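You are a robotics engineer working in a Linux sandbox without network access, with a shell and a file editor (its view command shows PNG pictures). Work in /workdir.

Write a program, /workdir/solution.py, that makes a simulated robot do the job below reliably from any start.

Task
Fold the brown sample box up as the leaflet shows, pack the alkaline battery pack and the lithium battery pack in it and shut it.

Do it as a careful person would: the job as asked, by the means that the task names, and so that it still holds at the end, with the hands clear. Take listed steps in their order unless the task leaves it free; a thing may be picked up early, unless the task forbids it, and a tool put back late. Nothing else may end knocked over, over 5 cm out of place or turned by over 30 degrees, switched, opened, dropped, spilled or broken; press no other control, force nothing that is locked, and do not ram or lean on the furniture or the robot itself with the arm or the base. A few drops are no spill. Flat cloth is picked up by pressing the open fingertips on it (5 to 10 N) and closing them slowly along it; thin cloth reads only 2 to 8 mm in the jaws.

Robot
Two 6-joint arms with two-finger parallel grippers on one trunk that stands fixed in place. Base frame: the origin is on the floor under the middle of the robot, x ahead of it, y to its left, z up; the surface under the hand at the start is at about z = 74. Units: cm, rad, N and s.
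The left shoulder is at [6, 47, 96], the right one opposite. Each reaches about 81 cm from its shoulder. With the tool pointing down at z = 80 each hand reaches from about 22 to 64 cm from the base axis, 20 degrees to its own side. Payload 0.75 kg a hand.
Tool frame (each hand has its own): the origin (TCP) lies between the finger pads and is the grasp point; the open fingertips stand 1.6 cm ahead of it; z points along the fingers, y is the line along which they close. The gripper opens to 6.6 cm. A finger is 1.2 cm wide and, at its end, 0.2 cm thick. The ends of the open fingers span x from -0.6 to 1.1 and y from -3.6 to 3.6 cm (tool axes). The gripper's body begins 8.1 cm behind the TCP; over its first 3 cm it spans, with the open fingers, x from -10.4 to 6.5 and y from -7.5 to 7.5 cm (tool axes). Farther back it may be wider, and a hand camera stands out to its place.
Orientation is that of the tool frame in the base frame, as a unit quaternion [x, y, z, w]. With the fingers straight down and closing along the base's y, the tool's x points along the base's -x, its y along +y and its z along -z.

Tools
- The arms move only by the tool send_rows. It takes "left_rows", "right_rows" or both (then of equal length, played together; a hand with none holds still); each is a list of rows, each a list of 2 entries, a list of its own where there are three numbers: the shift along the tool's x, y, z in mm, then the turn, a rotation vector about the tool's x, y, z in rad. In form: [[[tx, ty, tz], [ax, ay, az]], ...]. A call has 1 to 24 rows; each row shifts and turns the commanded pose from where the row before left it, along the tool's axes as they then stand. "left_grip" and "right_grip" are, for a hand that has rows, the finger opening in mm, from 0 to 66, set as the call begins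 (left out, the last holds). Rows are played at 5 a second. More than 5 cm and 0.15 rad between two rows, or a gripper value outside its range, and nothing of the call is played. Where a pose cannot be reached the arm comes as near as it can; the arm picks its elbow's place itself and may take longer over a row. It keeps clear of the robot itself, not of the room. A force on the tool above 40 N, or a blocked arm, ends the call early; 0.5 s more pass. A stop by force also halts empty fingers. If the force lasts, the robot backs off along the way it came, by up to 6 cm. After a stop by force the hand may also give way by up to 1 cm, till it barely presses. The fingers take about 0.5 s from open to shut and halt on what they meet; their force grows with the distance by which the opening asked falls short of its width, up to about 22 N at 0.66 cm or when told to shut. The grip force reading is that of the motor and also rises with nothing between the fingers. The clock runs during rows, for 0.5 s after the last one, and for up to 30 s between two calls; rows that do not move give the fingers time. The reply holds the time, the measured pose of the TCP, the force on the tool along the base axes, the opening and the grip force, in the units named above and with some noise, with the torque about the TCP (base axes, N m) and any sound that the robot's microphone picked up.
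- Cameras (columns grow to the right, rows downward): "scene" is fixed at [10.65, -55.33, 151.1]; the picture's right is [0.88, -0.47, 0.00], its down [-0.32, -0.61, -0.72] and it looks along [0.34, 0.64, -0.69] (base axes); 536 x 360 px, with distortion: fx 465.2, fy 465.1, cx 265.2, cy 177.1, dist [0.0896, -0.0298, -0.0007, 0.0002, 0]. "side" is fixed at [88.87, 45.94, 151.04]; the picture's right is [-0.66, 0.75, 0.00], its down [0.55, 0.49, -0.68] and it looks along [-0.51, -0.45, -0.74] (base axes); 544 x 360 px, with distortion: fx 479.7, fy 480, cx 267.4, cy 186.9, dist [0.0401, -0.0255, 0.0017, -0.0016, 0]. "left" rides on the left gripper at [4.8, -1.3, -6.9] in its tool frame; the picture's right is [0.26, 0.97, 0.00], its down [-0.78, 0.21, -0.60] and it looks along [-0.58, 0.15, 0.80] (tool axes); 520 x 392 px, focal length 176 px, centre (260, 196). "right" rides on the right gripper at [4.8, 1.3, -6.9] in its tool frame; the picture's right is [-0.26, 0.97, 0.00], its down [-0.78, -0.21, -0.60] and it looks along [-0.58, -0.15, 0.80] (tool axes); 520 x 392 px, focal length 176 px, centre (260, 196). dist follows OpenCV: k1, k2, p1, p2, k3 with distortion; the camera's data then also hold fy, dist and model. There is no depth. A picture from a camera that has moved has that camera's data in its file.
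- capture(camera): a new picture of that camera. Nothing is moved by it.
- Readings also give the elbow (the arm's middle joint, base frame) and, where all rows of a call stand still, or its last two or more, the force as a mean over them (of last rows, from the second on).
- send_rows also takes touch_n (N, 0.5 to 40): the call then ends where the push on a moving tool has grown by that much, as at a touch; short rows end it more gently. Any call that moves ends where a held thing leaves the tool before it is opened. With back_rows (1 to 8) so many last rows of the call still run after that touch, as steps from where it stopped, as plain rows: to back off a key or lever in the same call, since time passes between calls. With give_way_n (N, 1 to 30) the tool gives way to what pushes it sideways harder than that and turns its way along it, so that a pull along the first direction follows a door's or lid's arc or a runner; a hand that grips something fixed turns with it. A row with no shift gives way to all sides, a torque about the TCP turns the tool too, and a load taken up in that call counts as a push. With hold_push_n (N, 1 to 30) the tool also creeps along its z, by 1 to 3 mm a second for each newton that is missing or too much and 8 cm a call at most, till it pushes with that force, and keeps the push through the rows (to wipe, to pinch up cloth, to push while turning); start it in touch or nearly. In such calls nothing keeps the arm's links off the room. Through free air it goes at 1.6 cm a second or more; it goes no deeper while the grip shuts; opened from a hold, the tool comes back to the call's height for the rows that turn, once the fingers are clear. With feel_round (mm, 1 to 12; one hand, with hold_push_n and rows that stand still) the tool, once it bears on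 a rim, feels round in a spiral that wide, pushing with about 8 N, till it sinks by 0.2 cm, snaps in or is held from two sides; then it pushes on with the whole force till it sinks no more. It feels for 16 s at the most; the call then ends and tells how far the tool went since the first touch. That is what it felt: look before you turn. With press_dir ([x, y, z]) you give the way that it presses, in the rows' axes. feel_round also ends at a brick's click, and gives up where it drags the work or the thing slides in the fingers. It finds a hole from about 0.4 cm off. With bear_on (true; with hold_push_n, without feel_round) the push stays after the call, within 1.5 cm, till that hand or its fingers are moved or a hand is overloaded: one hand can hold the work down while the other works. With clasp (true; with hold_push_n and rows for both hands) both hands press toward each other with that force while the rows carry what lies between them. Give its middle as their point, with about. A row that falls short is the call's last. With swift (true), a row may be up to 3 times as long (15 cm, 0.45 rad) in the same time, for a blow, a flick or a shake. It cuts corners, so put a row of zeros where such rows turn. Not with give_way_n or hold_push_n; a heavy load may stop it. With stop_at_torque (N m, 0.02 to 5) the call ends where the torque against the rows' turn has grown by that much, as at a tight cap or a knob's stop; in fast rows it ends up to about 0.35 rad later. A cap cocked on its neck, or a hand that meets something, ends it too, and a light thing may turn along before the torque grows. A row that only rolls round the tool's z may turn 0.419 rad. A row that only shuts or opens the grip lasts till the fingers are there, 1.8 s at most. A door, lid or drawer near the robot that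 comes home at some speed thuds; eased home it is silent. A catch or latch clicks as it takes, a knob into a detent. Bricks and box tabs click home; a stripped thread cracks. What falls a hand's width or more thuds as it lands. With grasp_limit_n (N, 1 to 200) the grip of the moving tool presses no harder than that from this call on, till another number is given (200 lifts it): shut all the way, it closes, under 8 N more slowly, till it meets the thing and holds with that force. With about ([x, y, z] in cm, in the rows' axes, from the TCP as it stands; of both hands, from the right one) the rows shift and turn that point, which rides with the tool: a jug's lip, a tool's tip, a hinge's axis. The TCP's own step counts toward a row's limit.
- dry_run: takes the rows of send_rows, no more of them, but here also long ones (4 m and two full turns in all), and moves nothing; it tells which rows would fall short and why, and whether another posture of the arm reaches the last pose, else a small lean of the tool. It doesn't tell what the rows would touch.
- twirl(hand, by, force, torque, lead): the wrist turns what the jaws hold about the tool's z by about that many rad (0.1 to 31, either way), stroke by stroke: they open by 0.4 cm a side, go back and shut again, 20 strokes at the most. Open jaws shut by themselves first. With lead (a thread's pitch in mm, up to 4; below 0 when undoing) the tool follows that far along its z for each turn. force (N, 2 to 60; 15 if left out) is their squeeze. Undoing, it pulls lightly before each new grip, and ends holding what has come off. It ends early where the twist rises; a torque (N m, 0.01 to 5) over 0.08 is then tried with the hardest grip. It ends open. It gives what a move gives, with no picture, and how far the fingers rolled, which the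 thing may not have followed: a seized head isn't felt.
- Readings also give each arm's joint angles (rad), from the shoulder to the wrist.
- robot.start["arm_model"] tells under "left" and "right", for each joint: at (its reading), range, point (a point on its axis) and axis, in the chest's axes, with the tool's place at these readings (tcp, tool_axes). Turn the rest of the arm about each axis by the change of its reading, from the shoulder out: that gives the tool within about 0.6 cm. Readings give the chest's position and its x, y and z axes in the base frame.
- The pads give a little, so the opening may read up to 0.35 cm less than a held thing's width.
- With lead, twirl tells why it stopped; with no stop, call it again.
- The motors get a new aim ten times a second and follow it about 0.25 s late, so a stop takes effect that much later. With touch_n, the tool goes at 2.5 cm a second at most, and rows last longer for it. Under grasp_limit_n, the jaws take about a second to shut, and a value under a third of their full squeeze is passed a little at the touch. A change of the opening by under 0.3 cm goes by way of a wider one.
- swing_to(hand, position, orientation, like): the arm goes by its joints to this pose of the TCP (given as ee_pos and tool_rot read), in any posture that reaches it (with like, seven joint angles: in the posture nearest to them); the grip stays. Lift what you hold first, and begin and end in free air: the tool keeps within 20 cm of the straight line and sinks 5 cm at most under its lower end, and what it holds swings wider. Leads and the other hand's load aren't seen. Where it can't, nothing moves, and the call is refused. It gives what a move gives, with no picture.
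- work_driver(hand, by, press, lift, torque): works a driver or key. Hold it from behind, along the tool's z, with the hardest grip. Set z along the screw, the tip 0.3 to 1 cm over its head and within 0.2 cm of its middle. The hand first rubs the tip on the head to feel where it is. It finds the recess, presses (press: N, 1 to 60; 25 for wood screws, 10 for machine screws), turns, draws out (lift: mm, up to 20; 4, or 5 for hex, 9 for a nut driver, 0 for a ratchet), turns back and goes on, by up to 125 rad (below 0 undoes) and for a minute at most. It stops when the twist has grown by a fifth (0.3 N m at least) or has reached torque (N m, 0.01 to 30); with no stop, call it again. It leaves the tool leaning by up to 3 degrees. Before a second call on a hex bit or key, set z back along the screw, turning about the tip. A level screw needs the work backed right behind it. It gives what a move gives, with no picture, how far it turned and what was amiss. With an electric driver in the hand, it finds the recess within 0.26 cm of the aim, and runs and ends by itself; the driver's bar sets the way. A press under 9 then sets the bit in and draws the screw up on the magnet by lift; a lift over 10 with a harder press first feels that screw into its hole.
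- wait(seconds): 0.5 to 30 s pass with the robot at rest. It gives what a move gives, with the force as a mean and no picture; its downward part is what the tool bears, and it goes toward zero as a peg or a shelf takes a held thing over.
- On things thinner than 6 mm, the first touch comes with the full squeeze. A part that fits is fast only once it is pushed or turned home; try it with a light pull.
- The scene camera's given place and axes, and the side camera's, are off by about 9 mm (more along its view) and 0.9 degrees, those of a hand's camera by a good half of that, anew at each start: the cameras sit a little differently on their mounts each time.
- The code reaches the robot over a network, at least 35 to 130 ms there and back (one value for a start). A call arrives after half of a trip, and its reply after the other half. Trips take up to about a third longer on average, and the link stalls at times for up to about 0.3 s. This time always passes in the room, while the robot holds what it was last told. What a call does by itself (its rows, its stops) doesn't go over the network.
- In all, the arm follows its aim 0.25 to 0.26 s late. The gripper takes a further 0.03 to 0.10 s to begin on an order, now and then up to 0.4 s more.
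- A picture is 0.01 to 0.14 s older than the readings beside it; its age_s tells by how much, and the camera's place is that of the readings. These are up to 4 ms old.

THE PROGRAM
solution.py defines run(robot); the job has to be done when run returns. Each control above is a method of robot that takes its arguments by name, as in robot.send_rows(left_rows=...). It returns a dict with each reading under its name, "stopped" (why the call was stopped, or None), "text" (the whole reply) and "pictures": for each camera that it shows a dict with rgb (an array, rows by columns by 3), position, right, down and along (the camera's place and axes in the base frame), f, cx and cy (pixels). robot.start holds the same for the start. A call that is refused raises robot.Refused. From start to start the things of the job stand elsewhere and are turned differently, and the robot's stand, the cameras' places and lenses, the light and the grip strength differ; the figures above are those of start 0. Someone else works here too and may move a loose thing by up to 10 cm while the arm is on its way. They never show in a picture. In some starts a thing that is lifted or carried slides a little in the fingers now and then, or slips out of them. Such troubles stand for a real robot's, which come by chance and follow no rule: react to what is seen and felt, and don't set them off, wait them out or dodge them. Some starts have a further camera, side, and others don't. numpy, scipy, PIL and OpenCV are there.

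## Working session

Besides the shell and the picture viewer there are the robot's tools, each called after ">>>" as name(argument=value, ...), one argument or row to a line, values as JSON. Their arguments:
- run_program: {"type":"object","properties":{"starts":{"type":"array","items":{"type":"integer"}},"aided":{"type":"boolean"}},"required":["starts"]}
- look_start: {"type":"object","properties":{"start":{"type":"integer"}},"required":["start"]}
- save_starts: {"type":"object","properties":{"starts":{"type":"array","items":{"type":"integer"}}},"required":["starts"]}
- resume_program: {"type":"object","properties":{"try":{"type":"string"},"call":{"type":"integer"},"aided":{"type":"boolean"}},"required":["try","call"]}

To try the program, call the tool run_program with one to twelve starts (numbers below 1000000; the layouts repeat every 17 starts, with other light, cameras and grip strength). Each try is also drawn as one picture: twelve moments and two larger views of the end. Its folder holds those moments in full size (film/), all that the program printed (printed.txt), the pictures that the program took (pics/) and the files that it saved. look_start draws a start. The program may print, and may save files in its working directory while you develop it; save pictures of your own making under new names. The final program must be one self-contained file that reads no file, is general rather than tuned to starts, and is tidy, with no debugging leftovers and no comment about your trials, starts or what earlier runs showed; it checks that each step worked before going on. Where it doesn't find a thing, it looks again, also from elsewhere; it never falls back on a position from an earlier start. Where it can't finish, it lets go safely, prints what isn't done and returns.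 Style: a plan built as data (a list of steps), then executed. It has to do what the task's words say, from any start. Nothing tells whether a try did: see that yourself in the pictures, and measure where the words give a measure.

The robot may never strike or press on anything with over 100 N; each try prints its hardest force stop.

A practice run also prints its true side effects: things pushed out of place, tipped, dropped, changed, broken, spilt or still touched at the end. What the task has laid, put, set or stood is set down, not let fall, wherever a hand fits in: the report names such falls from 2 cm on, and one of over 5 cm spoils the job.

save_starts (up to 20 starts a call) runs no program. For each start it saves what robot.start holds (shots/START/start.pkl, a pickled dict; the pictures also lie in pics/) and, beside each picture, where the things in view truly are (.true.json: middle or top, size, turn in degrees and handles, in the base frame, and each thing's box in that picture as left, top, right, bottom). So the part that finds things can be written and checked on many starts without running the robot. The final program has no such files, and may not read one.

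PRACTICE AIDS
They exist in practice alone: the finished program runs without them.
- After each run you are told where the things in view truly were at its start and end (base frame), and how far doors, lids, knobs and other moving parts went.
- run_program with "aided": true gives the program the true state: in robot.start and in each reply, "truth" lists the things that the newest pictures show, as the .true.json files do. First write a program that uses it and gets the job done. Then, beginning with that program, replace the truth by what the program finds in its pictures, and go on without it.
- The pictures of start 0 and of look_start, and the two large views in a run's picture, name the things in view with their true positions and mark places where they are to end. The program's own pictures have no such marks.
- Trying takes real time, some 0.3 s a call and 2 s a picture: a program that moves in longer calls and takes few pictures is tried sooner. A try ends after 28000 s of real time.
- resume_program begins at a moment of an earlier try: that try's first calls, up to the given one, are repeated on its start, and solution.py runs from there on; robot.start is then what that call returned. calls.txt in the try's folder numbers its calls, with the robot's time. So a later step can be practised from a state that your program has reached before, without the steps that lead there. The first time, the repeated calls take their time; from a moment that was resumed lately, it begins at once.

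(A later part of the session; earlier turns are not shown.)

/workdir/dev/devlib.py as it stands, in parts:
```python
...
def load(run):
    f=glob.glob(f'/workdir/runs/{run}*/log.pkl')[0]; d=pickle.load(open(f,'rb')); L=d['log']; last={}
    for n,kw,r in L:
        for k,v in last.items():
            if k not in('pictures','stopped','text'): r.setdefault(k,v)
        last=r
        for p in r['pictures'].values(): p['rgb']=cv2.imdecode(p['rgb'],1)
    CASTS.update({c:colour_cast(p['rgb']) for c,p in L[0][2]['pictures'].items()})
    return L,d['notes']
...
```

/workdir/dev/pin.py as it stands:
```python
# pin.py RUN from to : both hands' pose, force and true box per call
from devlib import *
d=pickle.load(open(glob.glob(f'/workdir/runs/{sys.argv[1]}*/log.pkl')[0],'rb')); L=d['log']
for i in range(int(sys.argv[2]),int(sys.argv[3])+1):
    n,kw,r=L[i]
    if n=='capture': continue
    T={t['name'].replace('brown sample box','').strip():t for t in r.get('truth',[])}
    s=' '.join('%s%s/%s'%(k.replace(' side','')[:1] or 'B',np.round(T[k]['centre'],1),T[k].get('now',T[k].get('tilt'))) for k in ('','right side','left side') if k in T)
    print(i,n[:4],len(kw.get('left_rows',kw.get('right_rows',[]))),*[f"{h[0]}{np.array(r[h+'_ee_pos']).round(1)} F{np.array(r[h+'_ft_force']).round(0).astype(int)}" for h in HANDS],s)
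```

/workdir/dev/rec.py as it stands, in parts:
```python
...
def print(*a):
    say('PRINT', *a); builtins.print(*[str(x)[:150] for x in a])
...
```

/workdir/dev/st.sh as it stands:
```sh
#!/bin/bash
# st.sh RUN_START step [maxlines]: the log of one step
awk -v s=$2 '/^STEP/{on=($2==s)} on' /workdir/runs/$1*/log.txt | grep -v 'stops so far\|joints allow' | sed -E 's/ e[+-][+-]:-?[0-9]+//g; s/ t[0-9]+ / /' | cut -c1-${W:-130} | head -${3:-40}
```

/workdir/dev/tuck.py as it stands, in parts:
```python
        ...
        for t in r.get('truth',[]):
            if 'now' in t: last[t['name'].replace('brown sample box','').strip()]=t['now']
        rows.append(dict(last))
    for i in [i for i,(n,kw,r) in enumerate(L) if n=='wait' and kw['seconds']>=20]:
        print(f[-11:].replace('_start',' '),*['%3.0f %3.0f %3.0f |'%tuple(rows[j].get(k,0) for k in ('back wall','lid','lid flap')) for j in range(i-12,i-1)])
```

```bash
cd /workdir/dev; for s in 69 70 71 72 75 76 77 78 84; do echo "== $s"; W=130 ./st.sh 057_start$s 25 17 | tail -n +9 | grep -v '^STEP\|13.3 e\|12.2 e\|11.2 e\|10.1 e'| sed -E 's/ [sw][+-]:-?[0-9]+//g; s/F:[0-9]+ T:[0-9]+ I:[0-9]+ //' | head -7; done; python3 pin.py 057_start84 512 520; python3 pin.py 057_start72 $(grep -h 'STEP 25' ../runs/057_start72/log.txt | sed -E 's/.*#([0-9]+).*/\1/' | awk '{print $1+15, $1+24}')
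```

```text
== 69
   look -0.1 0.2 0.5 err[T:-12 I:11 P:-11] #532 37.8 3.0 -178 | B:91 L:60 P:61
  l -0.0 -4.9 4.8 e -0.1 -0.2 -0.4 F -1 -4 7 #536 37.9 3.1 -178 | B:91 L:84 P:106
  l 0.0 -6.8 5.6 e 0.1 -0.2 -0.7 F 6 -10 2 #537 37.7 3.5 -178 | B:91 L:85 P:94
  l 0.0 -7.9 5.1 e -0.0 0.1 -0.2 F -9 11 -4 #538 37.7 3.5 -178 | B:91 L:85 P:94
  r 0.0 10.9 3.3 e 0.3 0.2 -0.3 F -6 -6 -7 #542 37.7 3.6 -177 | B:87 L:96 P:83
   check 0.1 0.2 0.1 err[T:-17 I:14 B:5 L:-7] #550 37.7 3.6 -177 | B:87 L:96 P:83
PRINT DONE #550 37.7 3.6 -177 | B:87 L:96 P:83
== 70
   look 0.2 0.1 -0.0 err[T:-12 I:10] #541 37.6 1.9 -179 | B:91 L:61 P:62
  l 0.0 -4.9 4.8 e 0.1 -0.4 -0.4 F -2 -4 7 #545 37.6 2.1 -179 | B:91 L:85 P:101
  l 0.0 -6.8 5.6 e 0.0 -0.0 -0.4 F 8 -11 1 #546 37.4 2.4 -179 | B:90 L:86 P:93
  l 0.0 -7.9 5.1 e 0.3 -0.0 -0.4 F -9 11 -4 #547 37.4 2.4 -179 | B:90 L:86 P:93
  r 0.0 10.9 3.3 e 0.3 -0.0 -0.4 F -8 -7 -6 #551 37.4 2.6 -179 | B:87 L:95 P:84
   check 0.3 0.1 0.6 err[T:-12 I:10 B:5 L:-6] #559 37.4 2.6 -179 | B:87 L:95 P:84
PRINT DONE #559 37.4 2.6 -179 | B:87 L:95 P:84
== 71
   look 0.7 -0.0 -0.5 err[T:-9 I:9 P:-5] #590 36.9 1.9 180 | B:91 L:62 P:61
  l 0.0 -4.9 4.8 e 0.0 -0.3 -0.4 F -1 -3 6 #594 36.9 1.9 180 | B:90 L:85 P:102
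  l 0.0 -6.8 5.6 e 0.2 -0.2 -0.5 F 6 -8 3 #595 36.8 2.5 180 | B:86 L:88 P:88
  l 0.0 -7.9 5.1 e 0.0 -0.0 -0.2 F -9 10 -4 #596 36.8 2.6 180 | B:85 L:90 P:87
  r -0.0 10.9 3.3 e -0.1 -0.0 -0.2 F -8 -7 -7 #600 36.8 2.5 180 | B:86 L:96 P:83
   check 0.6 0.1 -0.1 err[T:-9 I:9 B:6 L:-7] #608 36.8 2.5 180 | B:86 L:96 P:83
PRINT DONE #608 36.8 2.5 180 | B:86 L:96 P:83
== 72
   look -0.3 0.5 0.7 err[T:-11 I:9 P:-10] #534 38.9 0.5 -176 | B:91 L:62 P:58
  l -0.0 -4.9 4.8 e -0.1 -0.2 0.1 F -1 -2 6 #538 38.8 0.8 -176 | B:90 L:83 P:109
  l -0.0 -6.8 5.6 e 0.1 -0.0 0.1 F 8 -12 0 #539 38.7 1.0 -176 | B:91 L:82 P:95
  l -0.0 -7.9 5.1 e -0.2 0.1 0.6 F -9 11 -4 #540 38.7 1.0 -176 | B:91 L:82 P:95
  r 0.0 10.9 3.3 e -0.5 -0.1 0.9 F -9 -5 -6 #545 38.7 1.0 -176 | B:89 L:93 P:87
   check -0.3 0.6 0.5 err[T:-12 I:9] #553 38.7 1.0 -176 | B:89 L:93 P:87
PRINT DONE #553 38.7 1.0 -176 | B:89 L:93 P:87
== 75
   look -0.0 -0.1 -0.4 err[T:-11 I:10] #528 37.6 1.5 -178 | B:91 L:63 P:60
  l -0.0 -4.9 4.8 e -0.1 -0.2 -0.3 F -1 -4 6 #532 37.7 1.6 -179 | B:91 L:84 P:105
  l -0.0 -6.8 5.6 e 0.0 -0.1 -0.4 F 8 -11 -0 #533 37.7 1.8 -179 | B:90 L:84 P:94
  l 0.0 -7.9 5.1 e 0.0 -0.0 -0.2 F -8 10 -2 #534 37.7 1.9 -179 | B:90 L:85 P:94
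  r -0.0 10.9 3.3 e 0.0 -0.1 -0.1 F -8 -5 -7 #538 37.7 2.0 -179 | B:88 L:95 P:85
   check -0.0 -0.0 0.4 err[T:-10 I:9 B:4 L:-6] #546 37.7 2.0 -179 | B:88 L:95 P:85
PRINT DONE #546 37.7 2.0 -179 | B:88 L:95 P:85
== 76
  l 0.0 -4.9 4.8 e 0.1 -0.2 -0.5 F 0 -2 6 #564 37.4 0.8 -179 | B:90 L:86 P:101
  l 0.0 -6.8 5.6 e 0.1 -0.0 -0.6 F 9 -11 1 #565 37.3 1.2 -179 | B:88 L:88 P:91
  l 0.0 -7.9 5.1 e -0.0 -0.1 -0.3 F -9 11 -5 #566 37.3 1.2 -178 | B:88 L:88 P:91
  r 0.0 10.9 3.3 e -0.0 -0.0 -0.1 F -7 -5 -7 #570 37.4 1.3 -178 | B:88 L:94 P:86
   check 0.3 0.6 0.5 err[T:-11 I:9 B:4 L:-5] #578 37.4 1.3 -178 | B:88 L:94 P:86
PRINT DONE #578 37.4 1.3 -178 | B:88 L:94 P:86
== 77
  l 0.0 -4.9 4.8 e -0.1 -0.2 -0.1 F -3 -1 6 #535 37.4 2.5 -180 | B:91 L:83 P:112
  l 0.0 -6.8 5.6 e 0.1 -0.2 -0.5 F 9 -12 1 #536 37.3 2.7 -180 | B:91 L:84 P:94
  l 0.0 -7.9 5.1 e 0.1 0.0 -0.3 F -9 11 -4 #537 37.2 2.8 -180 | B:91 L:85 P:94
  r 0.0 10.9 3.3 e 0.4 0.1 -0.1 F -8 -6 -7 #541 37.3 2.9 -180 | B:88 L:95 P:85
   check 0.0 -0.1 0.2 err[T:-11 I:8 B:4 L:-5] #549 37.3 2.9 -180 | B:88 L:95 P:85
PRINT DONE #549 37.3 2.9 -180 | B:88 L:95 P:85
== 78
   look 0.6 -0.1 -0.3 err[T:-9 I:7 P:-7] #538 36.9 1.0 -176 | B:91 L:60 P:58
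  l 0.0 -4.9 4.8 e 0.0 -0.2 -0.1 F -1 -3 7 #542 36.9 1.3 -176 | B:90 L:83 P:112
  l -0.0 -6.8 5.6 e 0.0 -0.2 -0.3 F 7 -10 1 #543 36.8 1.4 -176 | B:91 L:83 P:94
  l 0.0 -7.9 5.1 e 0.2 -0.1 -0.4 F -8 12 -2 #544 36.8 1.5 -176 | B:91 L:85 P:94
  r -0.0 10.9 3.3 e -0.0 0.1 -0.1 F -7 -5 -8 #548 36.8 1.6 -176 | B:87 L:96 P:84
   check 0.7 0.1 0.2 err[T:-11 I:8 B:5 L:-6] #556 36.8 1.6 -176 | B:87 L:96 P:84
PRINT DONE #556 36.8 1.6 -176 | B:87 L:96 P:84
== 84
   look -0.1 -0.9 -0.8 err[T:-11 I:9 P:-13] #514 37.6 1.7 180 | B:91 L:62 P:62
  l 0.0 -4.9 4.8 e 0.1 0.4 0.4 F 2 -5 12 #518 37.7 2.2 179 | B:90 L:80 P:130
  l -0.0 -6.8 5.6 e 0.1 1.2 0.9 F 6 -2 8 #519 37.6 3.4 179 | B:91 L:73 P:128
  l -0.0 -7.9 5.1 e 0.1 0.7 0.5 F -7 11 1 #520 37.7 3.8 179 | B:91 L:79 P:71
  r -0.0 10.9 3.3 e 0.2 -0.0 -0.3 F -8 -6 -7 #524 37.7 3.9 179 | B:80 L:70 P:54
   check -0.1 -0.9 -0.5 err[T:-11 I:10 L:-30 P:6] #532 37.7 3.9 179 | B:52 L:50 P:56
   look -0.2 -1.0 -0.5 err[T:-11 I:10 L:-30 P:6] #538 37.7 3.9 179 | B:52 L:50 P:56
512 send 10 l[36.9 16.  80.7] F[ 6 -4 -6] r[40.6  1.4 85.9] F[-4 -5  5] B[37.6  1.7 74.1]/0 r[29.5  1.8 76. ]/90.3 l[45.8  1.7 76. ]/89.2
513 send 14 l[38.2 14.3 87.2] F[ 1  0 -6] r[40.6  1.4 85.9] F[-3 -4  4] B[37.6  1.7 74.1]/0 r[29.5  1.8 76. ]/90.3 l[45.8  1.7 76. ]/89.2
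515 send 10 l[37.6  7.3 84.3] F[1 0 4] r[40.6  1.5 85.9] F[-4 -4  3] B[37.6  1.7 74.1]/0 r[29.5  1.8 76. ]/90.3 l[45.8  1.7 76. ]/89.2
516 send 13 l[37.6  7.4 84.2] F[0 0 5] r[40.  -8.4 79.4] F[ -8 -11   6] B[37.7  1.8 74.1]/0
517 send 4 l[37.7  6.7 82.3] F[-8 12  5] r[40.  -8.1 79.4] F[ -8 -10   4] B[37.7  2.1 74.1]/0
518 send 6 l[37.6  6.8 80.2] F[-2  5 12] r[39.9 -8.  79.4] F[-4 -9  3] B[37.7  2.2 74.1]/0
519 send 5 l[37.9  7.6 81.8] F[-6  2  8] r[39.6 -7.7 79.5] F[-5 -4  3] B[37.6  3.4 74.1]/0
520 send 6 l[37.9  9.2 80.8] F[  6 -11   1] r[39.6 -7.7 79.5] F[-4 -4  4] B[37.7  3.8 74.1]/0
532 send 10 l[39.5 15.8 82.8] F[ 8 -5 -5] r[39.1  1.1 85.2] F[-4 -6  5] B[38.9  0.5 74.1]/0 r[30.7 -0.1 76. ]/89.1 l[47.   1.1 76. ]/88.9
533 send 16 l[38.8 12.4 89.7] F[-1  1 -6] r[39.1  1.1 85.2] F[-4 -5  4] B[38.9  0.5 74.1]/0 r[30.7 -0.1 76. ]/89.1 l[47.   1.1 76. ]/88.9
535 send 10 l[38.9  5.7 86. ] F[ 3 -2  5] r[39.1  1.1 85.2] F[-3 -3  2] B[38.9  0.5 74.1]/0 r[30.7 -0.1 76. ]/89.0 l[47.   1.1 76. ]/88.9
536 send 13 l[38.9  5.7 85.8] F[ 2 -1  4] r[40.4 -8.5 79. ] F[ -9 -10   5] B[38.9  0.5 74.1]/0
537 send 5 l[39.   5.1 83.8] F[-8 12  5] r[40.2 -8.3 79. ] F[ 4 -1  2] B[38.9  0.8 74.1]/0
538 send 7 l[39.1  5.7 80.9] F[1 2 6] r[40.2 -8.4 79. ] F[ 2 -2  4] B[38.8  0.8 74.1]/0
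539 send 5 l[38.4  6.9 81.5] F[-9 11  0] r[39.9 -8.2 79. ] F[ 3 -1  2] B[38.7  1.  74.1]/0
540 send 3 l[38.6  7.9 81.6] F[ 10 -10  -4] r[39.9 -8.2 79. ] F[ 0 -2  3] B[38.7  1.  74.1]/0
541 send 5 l[38.3  8.5 79.1] F[ 3 -4  8] r[40.3 -8.1 79.9] F[ 5  4 -5] B[38.7  1.  74.1]/0 l[46.9  1.5 76. ]/89.1
```

```bash
cd /workdir/dev; python3 - <<'E'
from devlib import *
for run,a,b in (('057_start84',513,520),('057_start72',533,540),('057_start77',530,537)):
    L,N=load(run)
    for i in range(a,b+1):
        n,kw,r=L[i]
        T={t['name'].replace('brown sample box','').strip():t for t in r.get('truth',[])}
        print(i,n,list(r['pictures']),{k:(T[k]['now'],T[k]['centre'][1:]) for k in ('back wall','lid','lid flap') if k in T})
E
cat ov.py; cat tuck.py
```

```text
513 send_rows [] {'back wall': (90.7, [-5.9, 76.0]), 'lid': (61.6, [0.5, 81.2]), 'lid flap': (61.9, [8.0, 83.7])}
514 capture ['left'] {'back wall': (90.7, [-5.9, 76.0]), 'lid': (61.6, [0.5, 81.2]), 'lid flap': (61.9, [8.0, 83.7])}
515 send_rows [] {'back wall': (88.9, [-6.0, 76.0]), 'lid': (66.1, [0.5, 80.9]), 'lid flap': (68.5, [8.0, 82.9])}
516 send_rows [] {'back wall': (90.7, [-5.8, 76.0]), 'lid': (64.0, [0.7, 80.9]), 'lid flap': (76.0, [8.0, 82.9])}
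517 send_rows [] {'back wall': (90.7, [-5.6, 76.0]), 'lid': (70.2, [1.2, 80.2]), 'lid flap': (120.9, [7.7, 81.1])}
518 send_rows [] {'back wall': (89.8, [-5.5, 76.0]), 'lid': (79.9, [1.6, 79.1]), 'lid flap': (129.6, [7.9, 79.1])}
519 send_rows [] {'back wall': (90.8, [-4.3, 76.0]), 'lid': (73.2, [2.6, 79.8]), 'lid flap': (128.3, [9.0, 80.5])}
520 send_rows [] {'back wall': (90.7, [-3.8, 76.0]), 'lid': (79.0, [3.2, 79.1]), 'lid flap': (70.7, [11.0, 79.2])}
533 send_rows [] {'back wall': (90.7, [-7.1, 76.0]), 'lid': (61.9, [-0.8, 81.1]), 'lid flap': (57.7, [6.8, 83.7])}
534 capture ['left'] {'back wall': (90.7, [-7.1, 76.0]), 'lid': (61.9, [-0.8, 81.1]), 'lid flap': (57.7, [6.8, 83.7])}
535 send_rows [] {'back wall': (90.7, [-7.1, 76.0]), 'lid': (62.7, [-0.7, 81.1]), 'lid flap': (62.5, [6.8, 83.4])}
536 send_rows [] {'back wall': (90.7, [-7.1, 76.0]), 'lid': (63.0, [-0.7, 81.0]), 'lid flap': (64.4, [6.8, 83.3])}
537 send_rows [] {'back wall': (90.6, [-6.9, 76.0]), 'lid': (68.1, [-0.2, 80.4]), 'lid flap': (112.0, [6.4, 81.6])}
538 send_rows [] {'back wall': (90.2, [-6.9, 76.0]), 'lid': (82.7, [0.2, 78.7]), 'lid flap': (108.8, [7.0, 78.2])}
539 send_rows [] {'back wall': (90.6, [-6.7, 76.0]), 'lid': (81.6, [0.4, 78.8]), 'lid flap': (94.6, [7.6, 78.4])}
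540 send_rows [] {'back wall': (90.6, [-6.7, 76.0]), 'lid': (81.6, [0.4, 78.8]), 'lid flap': (94.6, [7.6, 78.4])}
530 send_rows [] {'back wall': (90.7, [-5.5, 76.0]), 'lid': (58.9, [0.7, 81.5]), 'lid flap': (60.8, [8.1, 84.4])}
531 capture ['left'] {'back wall': (90.7, [-5.5, 76.0]), 'lid': (58.9, [0.7, 81.5]), 'lid flap': (60.8, [8.1, 84.4])}
532 send_rows [] {'back wall': (90.5, [-5.5, 76.0]), 'lid': (62.0, [0.9, 81.1]), 'lid flap': (71.7, [8.3, 83.4])}
533 send_rows [] {'back wall': (90.7, [-5.2, 76.0]), 'lid': (61.4, [1.2, 81.2]), 'lid flap': (79.3, [8.4, 83.4])}
534 send_rows [] {'back wall': (90.5, [-5.1, 76.0]), 'lid': (68.2, [1.6, 80.4]), 'lid flap': (112.6, [8.2, 81.6])}
535 send_rows [] {'back wall': (90.7, [-5.1, 76.0]), 'lid': (83.0, [2.0, 78.6]), 'lid flap': (112.5, [8.7, 78.0])}
536 send_rows [] {'back wall': (90.7, [-4.9, 76.0]), 'lid': (83.6, [2.2, 78.6]), 'lid flap': (94.3, [9.4, 77.8])}
537 send_rows [] {'back wall': (90.7, [-4.9, 76.0]), 'lid': (84.6, [2.3, 78.4]), 'lid flap': (93.9, [9.4, 77.6])}
# ov.py RUN index: replay a take_in; overlays of the result
from devlib import *
L,N=load(sys.argv[1]); k=int(sys.argv[2]); n=N['see',k]
st=[v for kk,v in N.items() if kk[0]=='mark'][0]['start']; w=World(st); w.x,w.cov,w.packs=n['prior']
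views=[view_of(L[c][2],cam) for c,cam in n['views']]; print(n['step'],n['views'],n['box'] and n['box']['centre'],w.part('box'))
for o in n['outcomes']:
    def sup():
        w.box_may_have_moved(.4*n['doubt'],.02*n['doubt']); w.hinges_may_have_turned(n['doubt'])
        for h,a in o.items(): w.expect(h,a,n.get('spread',9))
    for m in range(1,len(views)+1):
        t,s,(x,c)=weigh(w,views[:m],sup); print(m,round(t),round(s,2),w.part('box',x)[[0,1]],[round(w.angles(x)[h]) for h in o],end=' | ')
    print()
sheet([overlay(w,v,n['x'],2) for v in views[:2]],2)
from devlib import *
for f in sys.argv[1:]:
    d=pickle.load(open(f+'/log.pkl','rb')); L=d['log']; last={}; rows=[]
    for i,(n,kw,r) in enumerate(L):
        for t in r.get('truth',[]):
            if 'now' in t: last[t['name'].replace('brown sample box','').strip()]=t['now']
        rows.append(dict(last))
    for i in [i for i,(n,kw,r) in enumerate(L) if n=='wait' and kw['seconds']>=20]:
        print(f[-11:].replace('_start',' '),*['%3.0f %3.0f %3.0f |'%tuple(rows[j].get(k,0) for k in ('back wall','lid','lid flap')) for j in range(i-12,i-1)])
```

```bash
cd /workdir/dev; cat c_world.py
```

```text
# ---------------------------------------------------------------- what the robot knows

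def hand_camera_mount(hand):
    s = 1 if hand == "right" else -1
    right, along = unit([-0.2567 * s, 0.9665, 0]), unit([-0.5772, -0.1534 * s, 0.8021])
    down = unit(np.cross(along, right))
    return pose([4.75, 1.3 * s, -6.93], np.column_stack([np.cross(down, along), down, along]))


def tints(rgb):
    """The logarithms of red over green and of green over blue."""
    return -np.diff(np.log(gaussian_filter(rgb.astype(np.float32), (0.7, 0.7, 0)) + 6))


def colour_cast(rgb, guess=None):
    """The tint of what is grey: the usual one near a guess, or else among the picture's cooler tints."""
    tint = tints(rgb)[rgb.mean(2) > 55]
    cast = np.percentile(tint, 25, 0) if guess is None else guess
    for _ in range(2):
        near = (np.abs(tint - cast) < 0.07).all(1)
        cast = np.median(tint[near], 0) if near.sum() > 2000 else cast
    return cast


class View:
    """One picture without its camera's colour cast, with its lens and the arm's readings when it was taken."""

    def __init__(self, camera, picture, cast, joints, widths):
        self.camera, self.lens, self.joints, self.widths = camera, picture, joints, widths
        red, blue = colour_cast(picture["rgb"], cast)
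        self.rgb = ((picture["rgb"] + 6.0) * np.exp([-red, 0, blue]) - 6).clip(0).astype(np.float32)
        self.size = np.array(self.rgb.shape[1::-1])
        self.grey = gaussian_filter(self.rgb.mean(2), 0.7)
        self.warmth = gaussian_filter(self.rgb[..., 0] - self.rgb[..., 2], 0.7)
        self.brownness = self.warmth / (self.grey + 10)
        self.tint = tints(self.rgb)

    def coloured(self, colour):
        """The pixels of a colour, told by their tints."""
        a, b = self.tint[..., 0], self.tint[..., 1]
        if colour == "brown":
            return (a + b > 0.27) & (a > 0.1) & (a < 0.55) & (b > 0.1) & (b < 0.65)
        return a - 1.5 * np.maximum(b, 0) > 0.2 if colour == "red" else (b < -0.17) & (a < 0.03)

    def pixels(self, points):
        """Pixels of points that are given in the camera's frame."""
        lens = self.lens
        depth = np.maximum(points[..., 2], 0.3)
        x, y = points[..., 0] / depth, points[..., 1] / depth
        if "dist" in lens:
            k1, k2, p1, p2, k3 = lens["dist"]
            r = np.minimum(x * x + y * y, 1.5)
            g = 1 + r * (k1 + r * (k2 + r * k3))
            x, y = x * g + 2 * p1 * x * y + p2 * (r + 2 * x * x), y * g + p1 * (r + 2 * y * y) + 2 * p2 * x * y
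        return np.stack([lens["cx"] + lens["f"] * x, lens["cy"] + lens.get("fy", lens["f"]) * y], -1)

    def rays(self, pixels):
        centre, focal = [self.lens["cx"], self.lens["cy"]], self.lens["f"]
        rays = np.c_[(pixels - centre) / focal, np.ones(len(pixels))]
        rays[:, :2] += (pixels - self.pixels(rays)) / focal
        return rays

    def inside(self, pixels, margin=3):
        return ((pixels > margin) & (pixels < self.size - 1 - margin)).all(-1)


def sample(image, pixels):
    return map_coordinates(image, [pixels[..., 1], pixels[..., 0]], order=1, mode="nearest")


class World:
    """A Kalman filter over the arms' and cameras' errors, the box's pose and its hinges; and the packs' poses."""

    def __init__(self, start):
        self.chains = {hand: Chain(start, hand) for hand in HANDS}
        self.fixed = {name: pose(p["position"], Rotation.from_matrix(
            np.column_stack([p["right"], p["down"], p["along"]])).as_matrix())
            for name, p in start["pictures"].items() if name not in HANDS}
        spreads = {"box": [5, 5, 0.15, 0.001, 0.001, 0.3], "hinges": [0.2] * len(HINGES),
                   "jitter": [0.05] * 3 + [0.002] * 3}
        for hand in HANDS:
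            spreads[hand, "offsets"] = [0.025, 0.02, 0.02, 0.05, 0.04, 0.05]
            spreads[hand, "sag"] = [1e-4, 0.015, 0.015, 0.02, 0.02, 1e-4]
            spreads[hand] = [0.4, 0.4, 0.6] + [0.007] * 3
        for name in self.fixed:
            spreads[name] = [0.7, 0.7, 1.2] + [0.012] * 3
        ends = np.cumsum([len(s) for s in spreads.values()])
        self.index = {key: np.arange(end - len(s), end) for (key, s), end in zip(spreads.items(), ends)}
        self.spreads, self.packs, self.stowed = spreads, {}, {}
        self.x = np.zeros(ends[-1])
        self.cov = np.diag(np.concatenate(list(spreads.values())) ** 2)

    def reset(self, index, values, spreads):
        self.x[index] = values
        self.cov[index, :] = self.cov[:, index] = 0
        self.cov[index, index] = np.square(spreads)

    def place_box(self, x, y, yaw, shift=3.0, twist=0.15):
        self.reset(self.index["box"][[0, 1, 5]], [x, y, yaw], [shift, shift, twist])

    def box_may_have_moved(self, shift, twist):
        index = self.index["box"][[0, 1, 5]]
        self.cov[index, index] += np.square([shift, shift, twist])

    def hinges_may_have_turned(self, spread):
        index = self.index["hinges"]
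        self.cov[index, index] += spread ** 2

    def expect(self, name, angle, spread):
        self.reset(self.index["hinges"][[HINGES.index(name)]], [angle], [spread])

    def part(self, key, x=None):
        return (self.x if x is None else x)[self.index[key]]

    def angles(self, x=None):
        return dict(zip(HINGES, self.part("hinges", x)))

    def box(self, x=None):
        b = self.part("box", x)
        return pose(b[:3] + TABLE_Z * EZ, turn([b[3], b[4], 0]) @ turn(b[5] * EZ))

    def joint_errors(self, hand, q, x=None):
        return self.part((hand, "offsets"), x) + self.part((hand, "sag"), x) * self.chains[hand].weight_levers(q)

    def tool(self, hand, q, x=None):
        """Where the tool truly is at these readings."""
        return self.chains[hand].forward(q + self.joint_errors(hand, q, x))

    def readings_for(self, hand, target, q):
        """The readings, near q, at which the tool truly is at target, and the miss."""
        errors = self.joint_errors(hand, q)
        true, miss = self.chains[hand].solve(target, q + errors)
        return true - self.joint_errors(hand, true - errors), miss

    def mount(self, hand, x=None):
        return hand_camera_mount(hand) @ nudge(self.part(hand, x))

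    def camera(self, view, x=None):
        name = view.camera
        if name in HANDS:
            t = self.tool(name, view.joints[name], x) @ self.mount(name, x)
        else:
            t = self.fixed[name] @ nudge(self.part(name, x))
        return t @ nudge(self.part("jitter", x))

    def step(self, x, jac, residuals, weights):
        """One Gauss-Newton step from x, with the filter's state as the prior."""
        info = jac.T @ (jac * weights[:, None])
        cov = np.linalg.solve(np.eye(len(x)) + self.cov @ info, self.cov)
        return self.x + cov @ (info @ (x - self.x) - jac.T @ (weights * residuals)), (cov + cov.T) / 2


def finger_edges(width):
    """Points on the fingers' outline as the hand camera sees it, their tangents, and a point within."""
    points, tangents, within = [], [], []
    for s in (1, -1):
        near = np.array([TIP_X + TIP_HALF, s * (width / 2 - 0.04), TIP_Z])
        far = near - 2 * TIP_HALF * EX
        up_near, up_far = np.array([0.189, s * 0.477, -1]), np.array([-0.332, s * 0.084, -1])
        for a, b in ((0.8 * near + 0.2 * far, 0.2 * near + 0.8 * far), (near + 0.3 * up_near, near + 2.2 * up_near),
                     (far + 0.3 * up_far, far + 2.8 * up_far)):
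            points += list(np.linspace(a, b, 10))
            tangents += [b - a] * 10
            within += [(near + far + up_near + up_far) / 2] * 10
    return np.array(points), np.array(tangents), np.array(within)


def edge_normals(view, to_camera, points, tangents, outward):
    """Pixels of edge points, and the edges' normals in the picture."""
    pixels = view.pixels(apply(to_camera, points))
    along = view.pixels(apply(to_camera, points + 0.02 * tangents)) - pixels
    normals = along[:, ::-1] * [1, -1] / (np.linalg.norm(along, axis=1)[:, None] + 1e-9)
    out = view.pixels(apply(to_camera, points + 0.02 * outward)) - pixels
    return pixels, normals * np.where((out * normals).sum(1) < 0, -1, 1)[:, None]


def calibrate_mount(world, view):
    """Find how a hand camera sits on its gripper from the open fingers in its picture."""
    hand = view.camera
    points, tangents, within = finger_edges(view.widths[hand])
    light = gaussian_filter(view.rgb.max(2), 0.6)
    shade = np.log(light + 25)
    to_camera = inverse(hand_camera_mount(hand))
    _, normals = edge_normals(view, to_camera, points, tangents, points - within)
    sideways = np.arange(-1.6, 1.6, 0.08)
    shifts = np.stack(np.meshgrid(sideways, sideways, np.arange(-2, 2.1, 0.25)), -1).reshape(-1, 3)
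    pixels = view.pixels(apply(to_camera, points) - shifts[:, None])
    contrast = sample(shade, pixels + 2.5 * normals) - sample(shade, pixels - 2.5 * normals)
    x = world.x.copy()
    x[world.index[hand][:3]] = shifts[np.minimum(contrast, 0.5).mean(1).argmax()]
    for reach in (6, 4, 3, 2, 2):
        pixels, normals = edge_normals(view, inverse(world.mount(hand, x)), points, tangents, points - within)
        offsets = np.arange(-reach, reach + 0.01, 0.1)
        line = pixels[:, None] + normals[:, None] * offsets[:, None]
        rise = sample(light, line + normals[:, None]) - sample(light, line - normals[:, None])
        miss = -offsets[rise.argmax(1)]
        jac = np.zeros((len(points), len(x)))
        for i in world.index[hand]:
            moved = view.pixels(apply(inverse(world.mount(hand, x + 1e-4 * (np.arange(len(x)) == i))), points))
            jac[:, i] = ((moved - pixels) * normals).sum(1) / 1e-4
        found = rise.max(1) > 10
        x, cov = world.step(x, jac, miss, found / (1 + (3 * miss / reach) ** 2) / 0.7 ** 2)
    if np.mean(found & (np.abs(miss) < 0.8)) < 0.7:
        return False
    world.x, world.cov = x, cov
    return True
```

```bash
cd /workdir/dev; python3 ov.py 057_start84 532; cat d_fit.py | sed -n 1,200p
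```

```text
shut the lid and tuck its flap in [(531, 'left'), (532, 'right'), (528, 'left')] [37.7, 3.9, 74.1] [37.53  0.84 -0.21  0.    0.    3.13]
1 11109 0.93 [37.5   2.96] [93, 87, 86] | 2 11709 0.93 [37.5   2.96] [93, 87, 86] | 3 21214 0.93 [37.53  3.07] [94, 85, 86] | 
1 8985 0.81 [37.63  2.94] [93, 76, 63] | 2 10332 0.81 [37.63  2.94] [93, 76, 63] | 3 15026 0.81 [37.63  2.94] [93, 76, 63] | 
1 7396 0.68 [37.6   2.89] [95, 70, 54] | 2 9073 0.68 [37.6   2.89] [95, 70, 54] | 3 11380 0.68 [37.6   2.89] [95, 70, 54] | 
1 10520 0.95 [37.6   2.94] [52, 20, 62] | 2 16620 0.95 [37.6   2.94] [52, 20, 62] | 3 43303 0.95 [37.58  3.03] [52, 20, 62] | 
1 10520 0.95 [37.6   2.94] [52, 38, 62] | 2 16699 0.95 [37.6   2.94] [52, 38, 62] | 3 41551 0.95 [37.58  3.03] [51, 38, 62] | 
1 10504 0.95 [37.6   2.94] [52, 54, 62] | 2 16674 0.95 [37.6   2.94] [52, 54, 62] | 3 37598 0.95 [37.58  3.03] [51, 55, 62] | 
# ---------------------------------------------------------------- seeing the box

GRID = 20


def flat_labels():
    """A map of the flat blank: which panel lies at each place, or -1."""
    labels = np.full((50 * GRID, 28 * GRID), -1, np.int32)
    for i, outline in [(i, PANELS[n][3]) for i, n in enumerate(NAMES)] + [(-1, slot) for slot in SLOTS]:
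        corners = np.round(((np.array(outline) + [14, 18]) * GRID - 0.5) * 16).astype(np.int32)
        cv2.fillPoly(labels, [corners], i, shift=4)
    return labels


LABELS = flat_labels()


def label_at(points):
    cells = np.clip(np.nan_to_num((points[..., :2] + [14, 18]) * GRID), 0, [28 * GRID - 1, 50 * GRID - 1]).astype(int)
    return LABELS[cells[..., 1], cells[..., 0]]


def blank_edges():
    """Points along all panels' edges: place, tangent, outward way, panel, and the panel joined there or -1."""
    rows = []
    for i, name in enumerate(NAMES):
        for outline in [PANELS[name][3]] + (SLOTS if name == "floor" else []):
            corners = np.c_[np.array(outline, float), np.zeros(len(outline))]
            for a, b in zip(corners, np.roll(corners, -1, 0)):
                count = int(np.linalg.norm(b - a) / 0.4)
                for share in (np.arange(count) + 0.5) / max(count, 1) if count > 1 else ():
                    point, tangent = a + share * (b - a), unit(b - a)
                    out = np.cross(tangent, EZ)
                    out = -out if label_at(point + 0.1 * out) == i else out
                    rows.append((point, tangent, out, i, label_at(point + 0.1 * out)))
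    return [np.array(column) for column in zip(*rows)]


EDGE_POINTS, EDGE_TANGENTS, EDGE_OUT, EDGE_PANEL, EDGE_JOINED = blank_edges()
CARRIED_BY = np.array([[hinge in lineage(name) for hinge in HINGES] for name in NAMES])


def first_hit(poses, eye, points):
    """For rays from the eye through points: the first panel hit (or -1), and how far along (1 at the point)."""
    panel, share = np.full(len(points), -1), np.full(len(points), np.inf)
    for i, name in enumerate(NAMES):
        back = inverse(poses[name])
        origin, rays = apply(back, eye), (points - eye) @ back[:3, :3].T
        face = CARD if origin[2] > CARD / 2 else 0
        t = (face - origin[2]) / np.where(np.abs(rays[:, 2]) < 1e-9, 1e-9, rays[:, 2])
        hit = (t > 0) & (t < share) & (label_at(origin + t[:, None] * rays) == i)
        panel[hit], share[hit] = i, t[hit]
    return panel, share


def gripper_hulls(width):
    """Convex pieces that cover a gripper, in its tool frame: two fingers, the body and its bracket."""
    def slab(xs, ys, z):
        return [(x, y, z) for x in xs for y in ys]
    fingers = [slab((-0.15, 0.9), (s * width / 2, s * (width / 2 + 0.2)), TIP_Z)
               + slab((-2.3, 2.1), (s * width / 2, s * (width / 2 + 2.8)), -4.0)
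               + slab((-2.3, 2.1), (s * width / 2, s * (width / 2 + 2.8)), -8.1) for s in (1, -1)]
    body = slab((-4, 4), (-7.5, 7.5), -8.1) + slab((-4, 4), (-7.5, 7.5), -11) + slab((-4, 4), (-3, 3), -22)
    bracket = slab((-10.4, -4), (-2.5, 2.5), -7.5) + slab((-10.4, -4), (-2.5, 2.5), -13)
    return [np.array(piece) for piece in fingers + [body, bracket]]


def covered(world, view, packs=(), margin=4):
    """The part of a picture that the grippers, the forearms and these packs may cover."""
    mask = np.zeros(view.grey.shape, np.uint8)
    to_camera = inverse(world.camera(view))
    pieces = [apply(to_camera @ pack, PACK_CORNERS) for pack in packs]
    cube = np.array([(x, y, z) for x in (-1, 1) for y in (-1, 1) for z in (-1, 1)])
    for hand in HANDS:
        hulls = gripper_hulls(view.widths[hand])
        if hand == view.camera:
            pieces += [apply(inverse(world.mount(hand)), hull) for hull in hulls[:2]]
        else:
            tool = to_camera @ world.tool(hand, view.joints[hand])
            joints = apply(to_camera, world.chains[hand].links(view.joints[hand])[1])
            pieces += [apply(tool, hull) for hull in hulls]
            pieces += [np.vstack([joints[a] + 3.5 * cube, joints[b] + 3.5 * cube]) for a, b in ((1, 2), (2, 4))]
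    for piece in pieces:
        dense = np.concatenate([(piece[:, None] * t + piece * (1 - t)).reshape(-1, 3) for t in (0, 0.15, 0.3, 0.5)])
        dense = dense[dense[:, 2] > 1]
        if len(dense):
            cv2.fillConvexPoly(mask, cv2.convexHull(np.clip(view.pixels(dense), -3000, 3000).round().astype(np.int32)), 1)
    return cv2.dilate(mask, np.ones((2 * margin + 1,) * 2))


class Edges:
    """The box's edges that a view should show in a given state."""

    def __init__(self, world, view, x, mask):
        self.view, self.mask = view, mask
        self.to_camera = inverse(world.camera(view, x)) @ world.box(x)
        self.poses = poses = panel_poses(world.angles(x))
        eye = inverse(self.to_camera)[:3, 3]
        stack = np.array([poses[name] for name in NAMES])
        height = ((eye - stack[:, :3, 3]) * stack[:, :3, 2]).sum(1) - CARD / 2
        keep = EDGE_JOINED < EDGE_PANEL
        panel, joined = EDGE_PANEL[keep], EDGE_JOINED[keep]
        rots = stack[panel, :3, :3]
        flat = EDGE_POINTS[keep] + CARD * (height[panel] > 0)[:, None] * EZ
        points, tangents, out = (np.einsum("nij,nj->ni", rots, v) for v in (flat, EDGE_TANGENTS[keep], EDGE_OUT[keep]))
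        points += stack[panel, :3, 3]
        pixels, normals = edge_normals(view, self.to_camera, points, tangents, out)
        distance = np.linalg.norm(points - eye, axis=1)
        depth = apply(self.to_camera, points)[:, 2]
        across = np.cross(tangents, (points - eye) / distance[:, None])
        across *= np.sign((across * out).sum(1))[:, None] / (np.linalg.norm(across, axis=1)[:, None] + 1e-9)
        beyond, beyond_at = first_hit(poses, eye, points + 0.2 * across)
        front_at = first_hit(poses, eye, points - 0.05 * across)[1]
        seen = (depth > 3) & view.inside(pixels) & (sample(mask, pixels) == 0)
        seen &= (np.minimum(front_at, beyond_at) > 1 - 0.6 / distance)
        bend = (rots[:, :, 2] * stack[joined, :3, 2]).sum(1)
        crease = (joined >= 0) & (bend > cosd(12)) & (height[panel] > 0)
        kind = np.where(crease, CREASE, np.where(beyond < 0, OUTLINE, SEAM))
        lengths = np.linalg.norm(view.pixels(apply(self.to_camera, points + 0.4 * tangents)) - pixels, axis=1)
        self.points, self.pixels, self.normals, self.panel, self.kind, self.depth, self.lengths = (
            a[seen] for a in (points, pixels, normals, panel, kind, depth, lengths))

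    def strength(self, offsets):
        """How well the picture shows each edge at these offsets along its normal; 1 is barely."""
        view, normals = self.view, self.normals[:, None]
        line = self.pixels[:, None] + normals * offsets[:, None]
        step = np.abs(sample(view.grey, line - normals) - sample(view.grey, line + normals))
        within, beyond = (sample(view.brownness, line + side * normals) for side in (-2.5, 2.5))
        outline = sample(view.warmth, line - normals) - sample(view.warmth, line + normals)
        outline *= (within > 0.27) & (beyond < 0.6 * within)
        wide = np.clip(0.3 * view.lens["f"] / self.depth, 1.5, 6)[:, None, None] * normals
        valley = np.minimum(sample(view.grey, line - wide), sample(view.grey, line + wide)) - sample(view.grey, line)
        kind = self.kind[:, None]
        strength = np.where(kind == OUTLINE, outline / 9, np.where(kind == CREASE, valley / 3, step / 5))
        return strength * view.inside(line) * (sample(self.mask, line) == 0)

    def jacobian(self, world, x):
        """How each edge moves along its normal with the state."""
        view, jac = self.view, np.zeros((len(self.points), len(x)))
        in_camera = apply(self.to_camera, self.points)
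        pull = np.stack([((view.pixels(in_camera + 1e-3 * e) - self.pixels) * self.normals).sum(1) / 1e-3
                         for e in np.eye(3)], 1) @ self.to_camera[:3, :3]
        wrench = np.c_[pull, np.cross(self.points, pull)]
        keys = ["box", "jitter", view.camera] + [(view.camera, k) for k in ("offsets", "sag") if view.camera in HANDS]
        back = inverse(self.to_camera)
        for i in np.concatenate([world.index[key] for key in keys]):
            y = x + 1e-5 * (np.arange(len(x)) == i)
            moved = back @ inverse(world.camera(view, y)) @ world.box(y)
            jac[:, i] = wrench @ np.r_[moved[:3, 3], moved[2, 1], moved[0, 2], moved[1, 0]] / 1e-5
        for k, name in enumerate(HINGES):
            t = self.poses[name]
            axis = t[:3, :3] @ PANELS[name][2]
            twist = np.r_[np.cross(apply(t, hinge_point(name)), axis), axis] * np.pi / 180
            jac[:, world.index["hinges"][k]] = wrench @ twist * CARRIED_BY[self.panel, k]
        return jac


OUTLINE, CREASE, SEAM = range(3)


def fit_box(world, view, x=None):
    """Fit the model to a picture. Gives the state, its covariance and the share of the edges that were found."""
    world.reset(world.index["jitter"], 0, world.spreads["jitter"])
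    mask = covered(world, view, world.packs.values())
    x = world.x.copy() if x is None else x
    cov, share = world.cov, 0.0
    for limit in (30, 24, 16, 10, 6, 4, 3, 2.5):
        edges = Edges(world, view, x, mask)
        if len(edges.points) < 25:
            return x, cov, 0.0
        jac = edges.jacobian(world, x)
        doubt = np.sqrt(np.einsum("ni,ij,nj->n", jac, world.cov, jac))
        reach = np.clip(2.5 * doubt, 2.5, limit)
        offsets = np.arange(-limit, limit + 0.01, 0.25)
        strength = np.minimum(edges.strength(offsets), np.inf if limit < 8 else 4)
        strength = strength * (np.abs(offsets) <= reach[:, None]) * (1 - 0.4 * (offsets / reach[:, None]) ** 2 * (limit > 4))
        miss = -offsets[strength.argmax(1)]
        found = (strength.max(1) > 1) & (np.abs(miss) < reach - 0.2) & ((edges.kind == OUTLINE) | (reach < 8))
        spread = np.hypot(1.2, 0.15 * view.lens["f"] / edges.depth) * np.where(edges.kind == OUTLINE, 1, 1.5)
        residuals = miss
        for _ in range(3):
            weights = found / spread ** 2 / (1 + (residuals / np.maximum(reach / 4, 0.8)) ** 2)
            new, cov = world.step(x, jac, miss, weights)
            residuals = miss + jac @ (new - x)
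        x = new
        sure = edges.kind == OUTLINE
        share = (found & (np.abs(residuals) < 1.5))[sure].sum() / max(sure.sum(), 20)
    return x, cov, share


def agreement(world, view, x):
    """The pixels that speak for a state, less those against: brown where it has card, edges where it has them.

    What is close to the camera counts for no more than it would at 15 cm."""
    mask = covered(world, view, world.packs.values())
    edges = Edges(world, view, x, mask)
    back = inverse(edges.to_camera)
    pixels = np.stack(np.meshgrid(*[np.arange(2, size, 4) for size in view.size]), -1).reshape(-1, 2)
    pixels = pixels[(sample(mask, pixels) == 0) & (sample(view.grey, pixels) > 25)]
    panel, depth = first_hit(edges.poses, back[:3, 3], apply(back, view.rays(pixels)))
```

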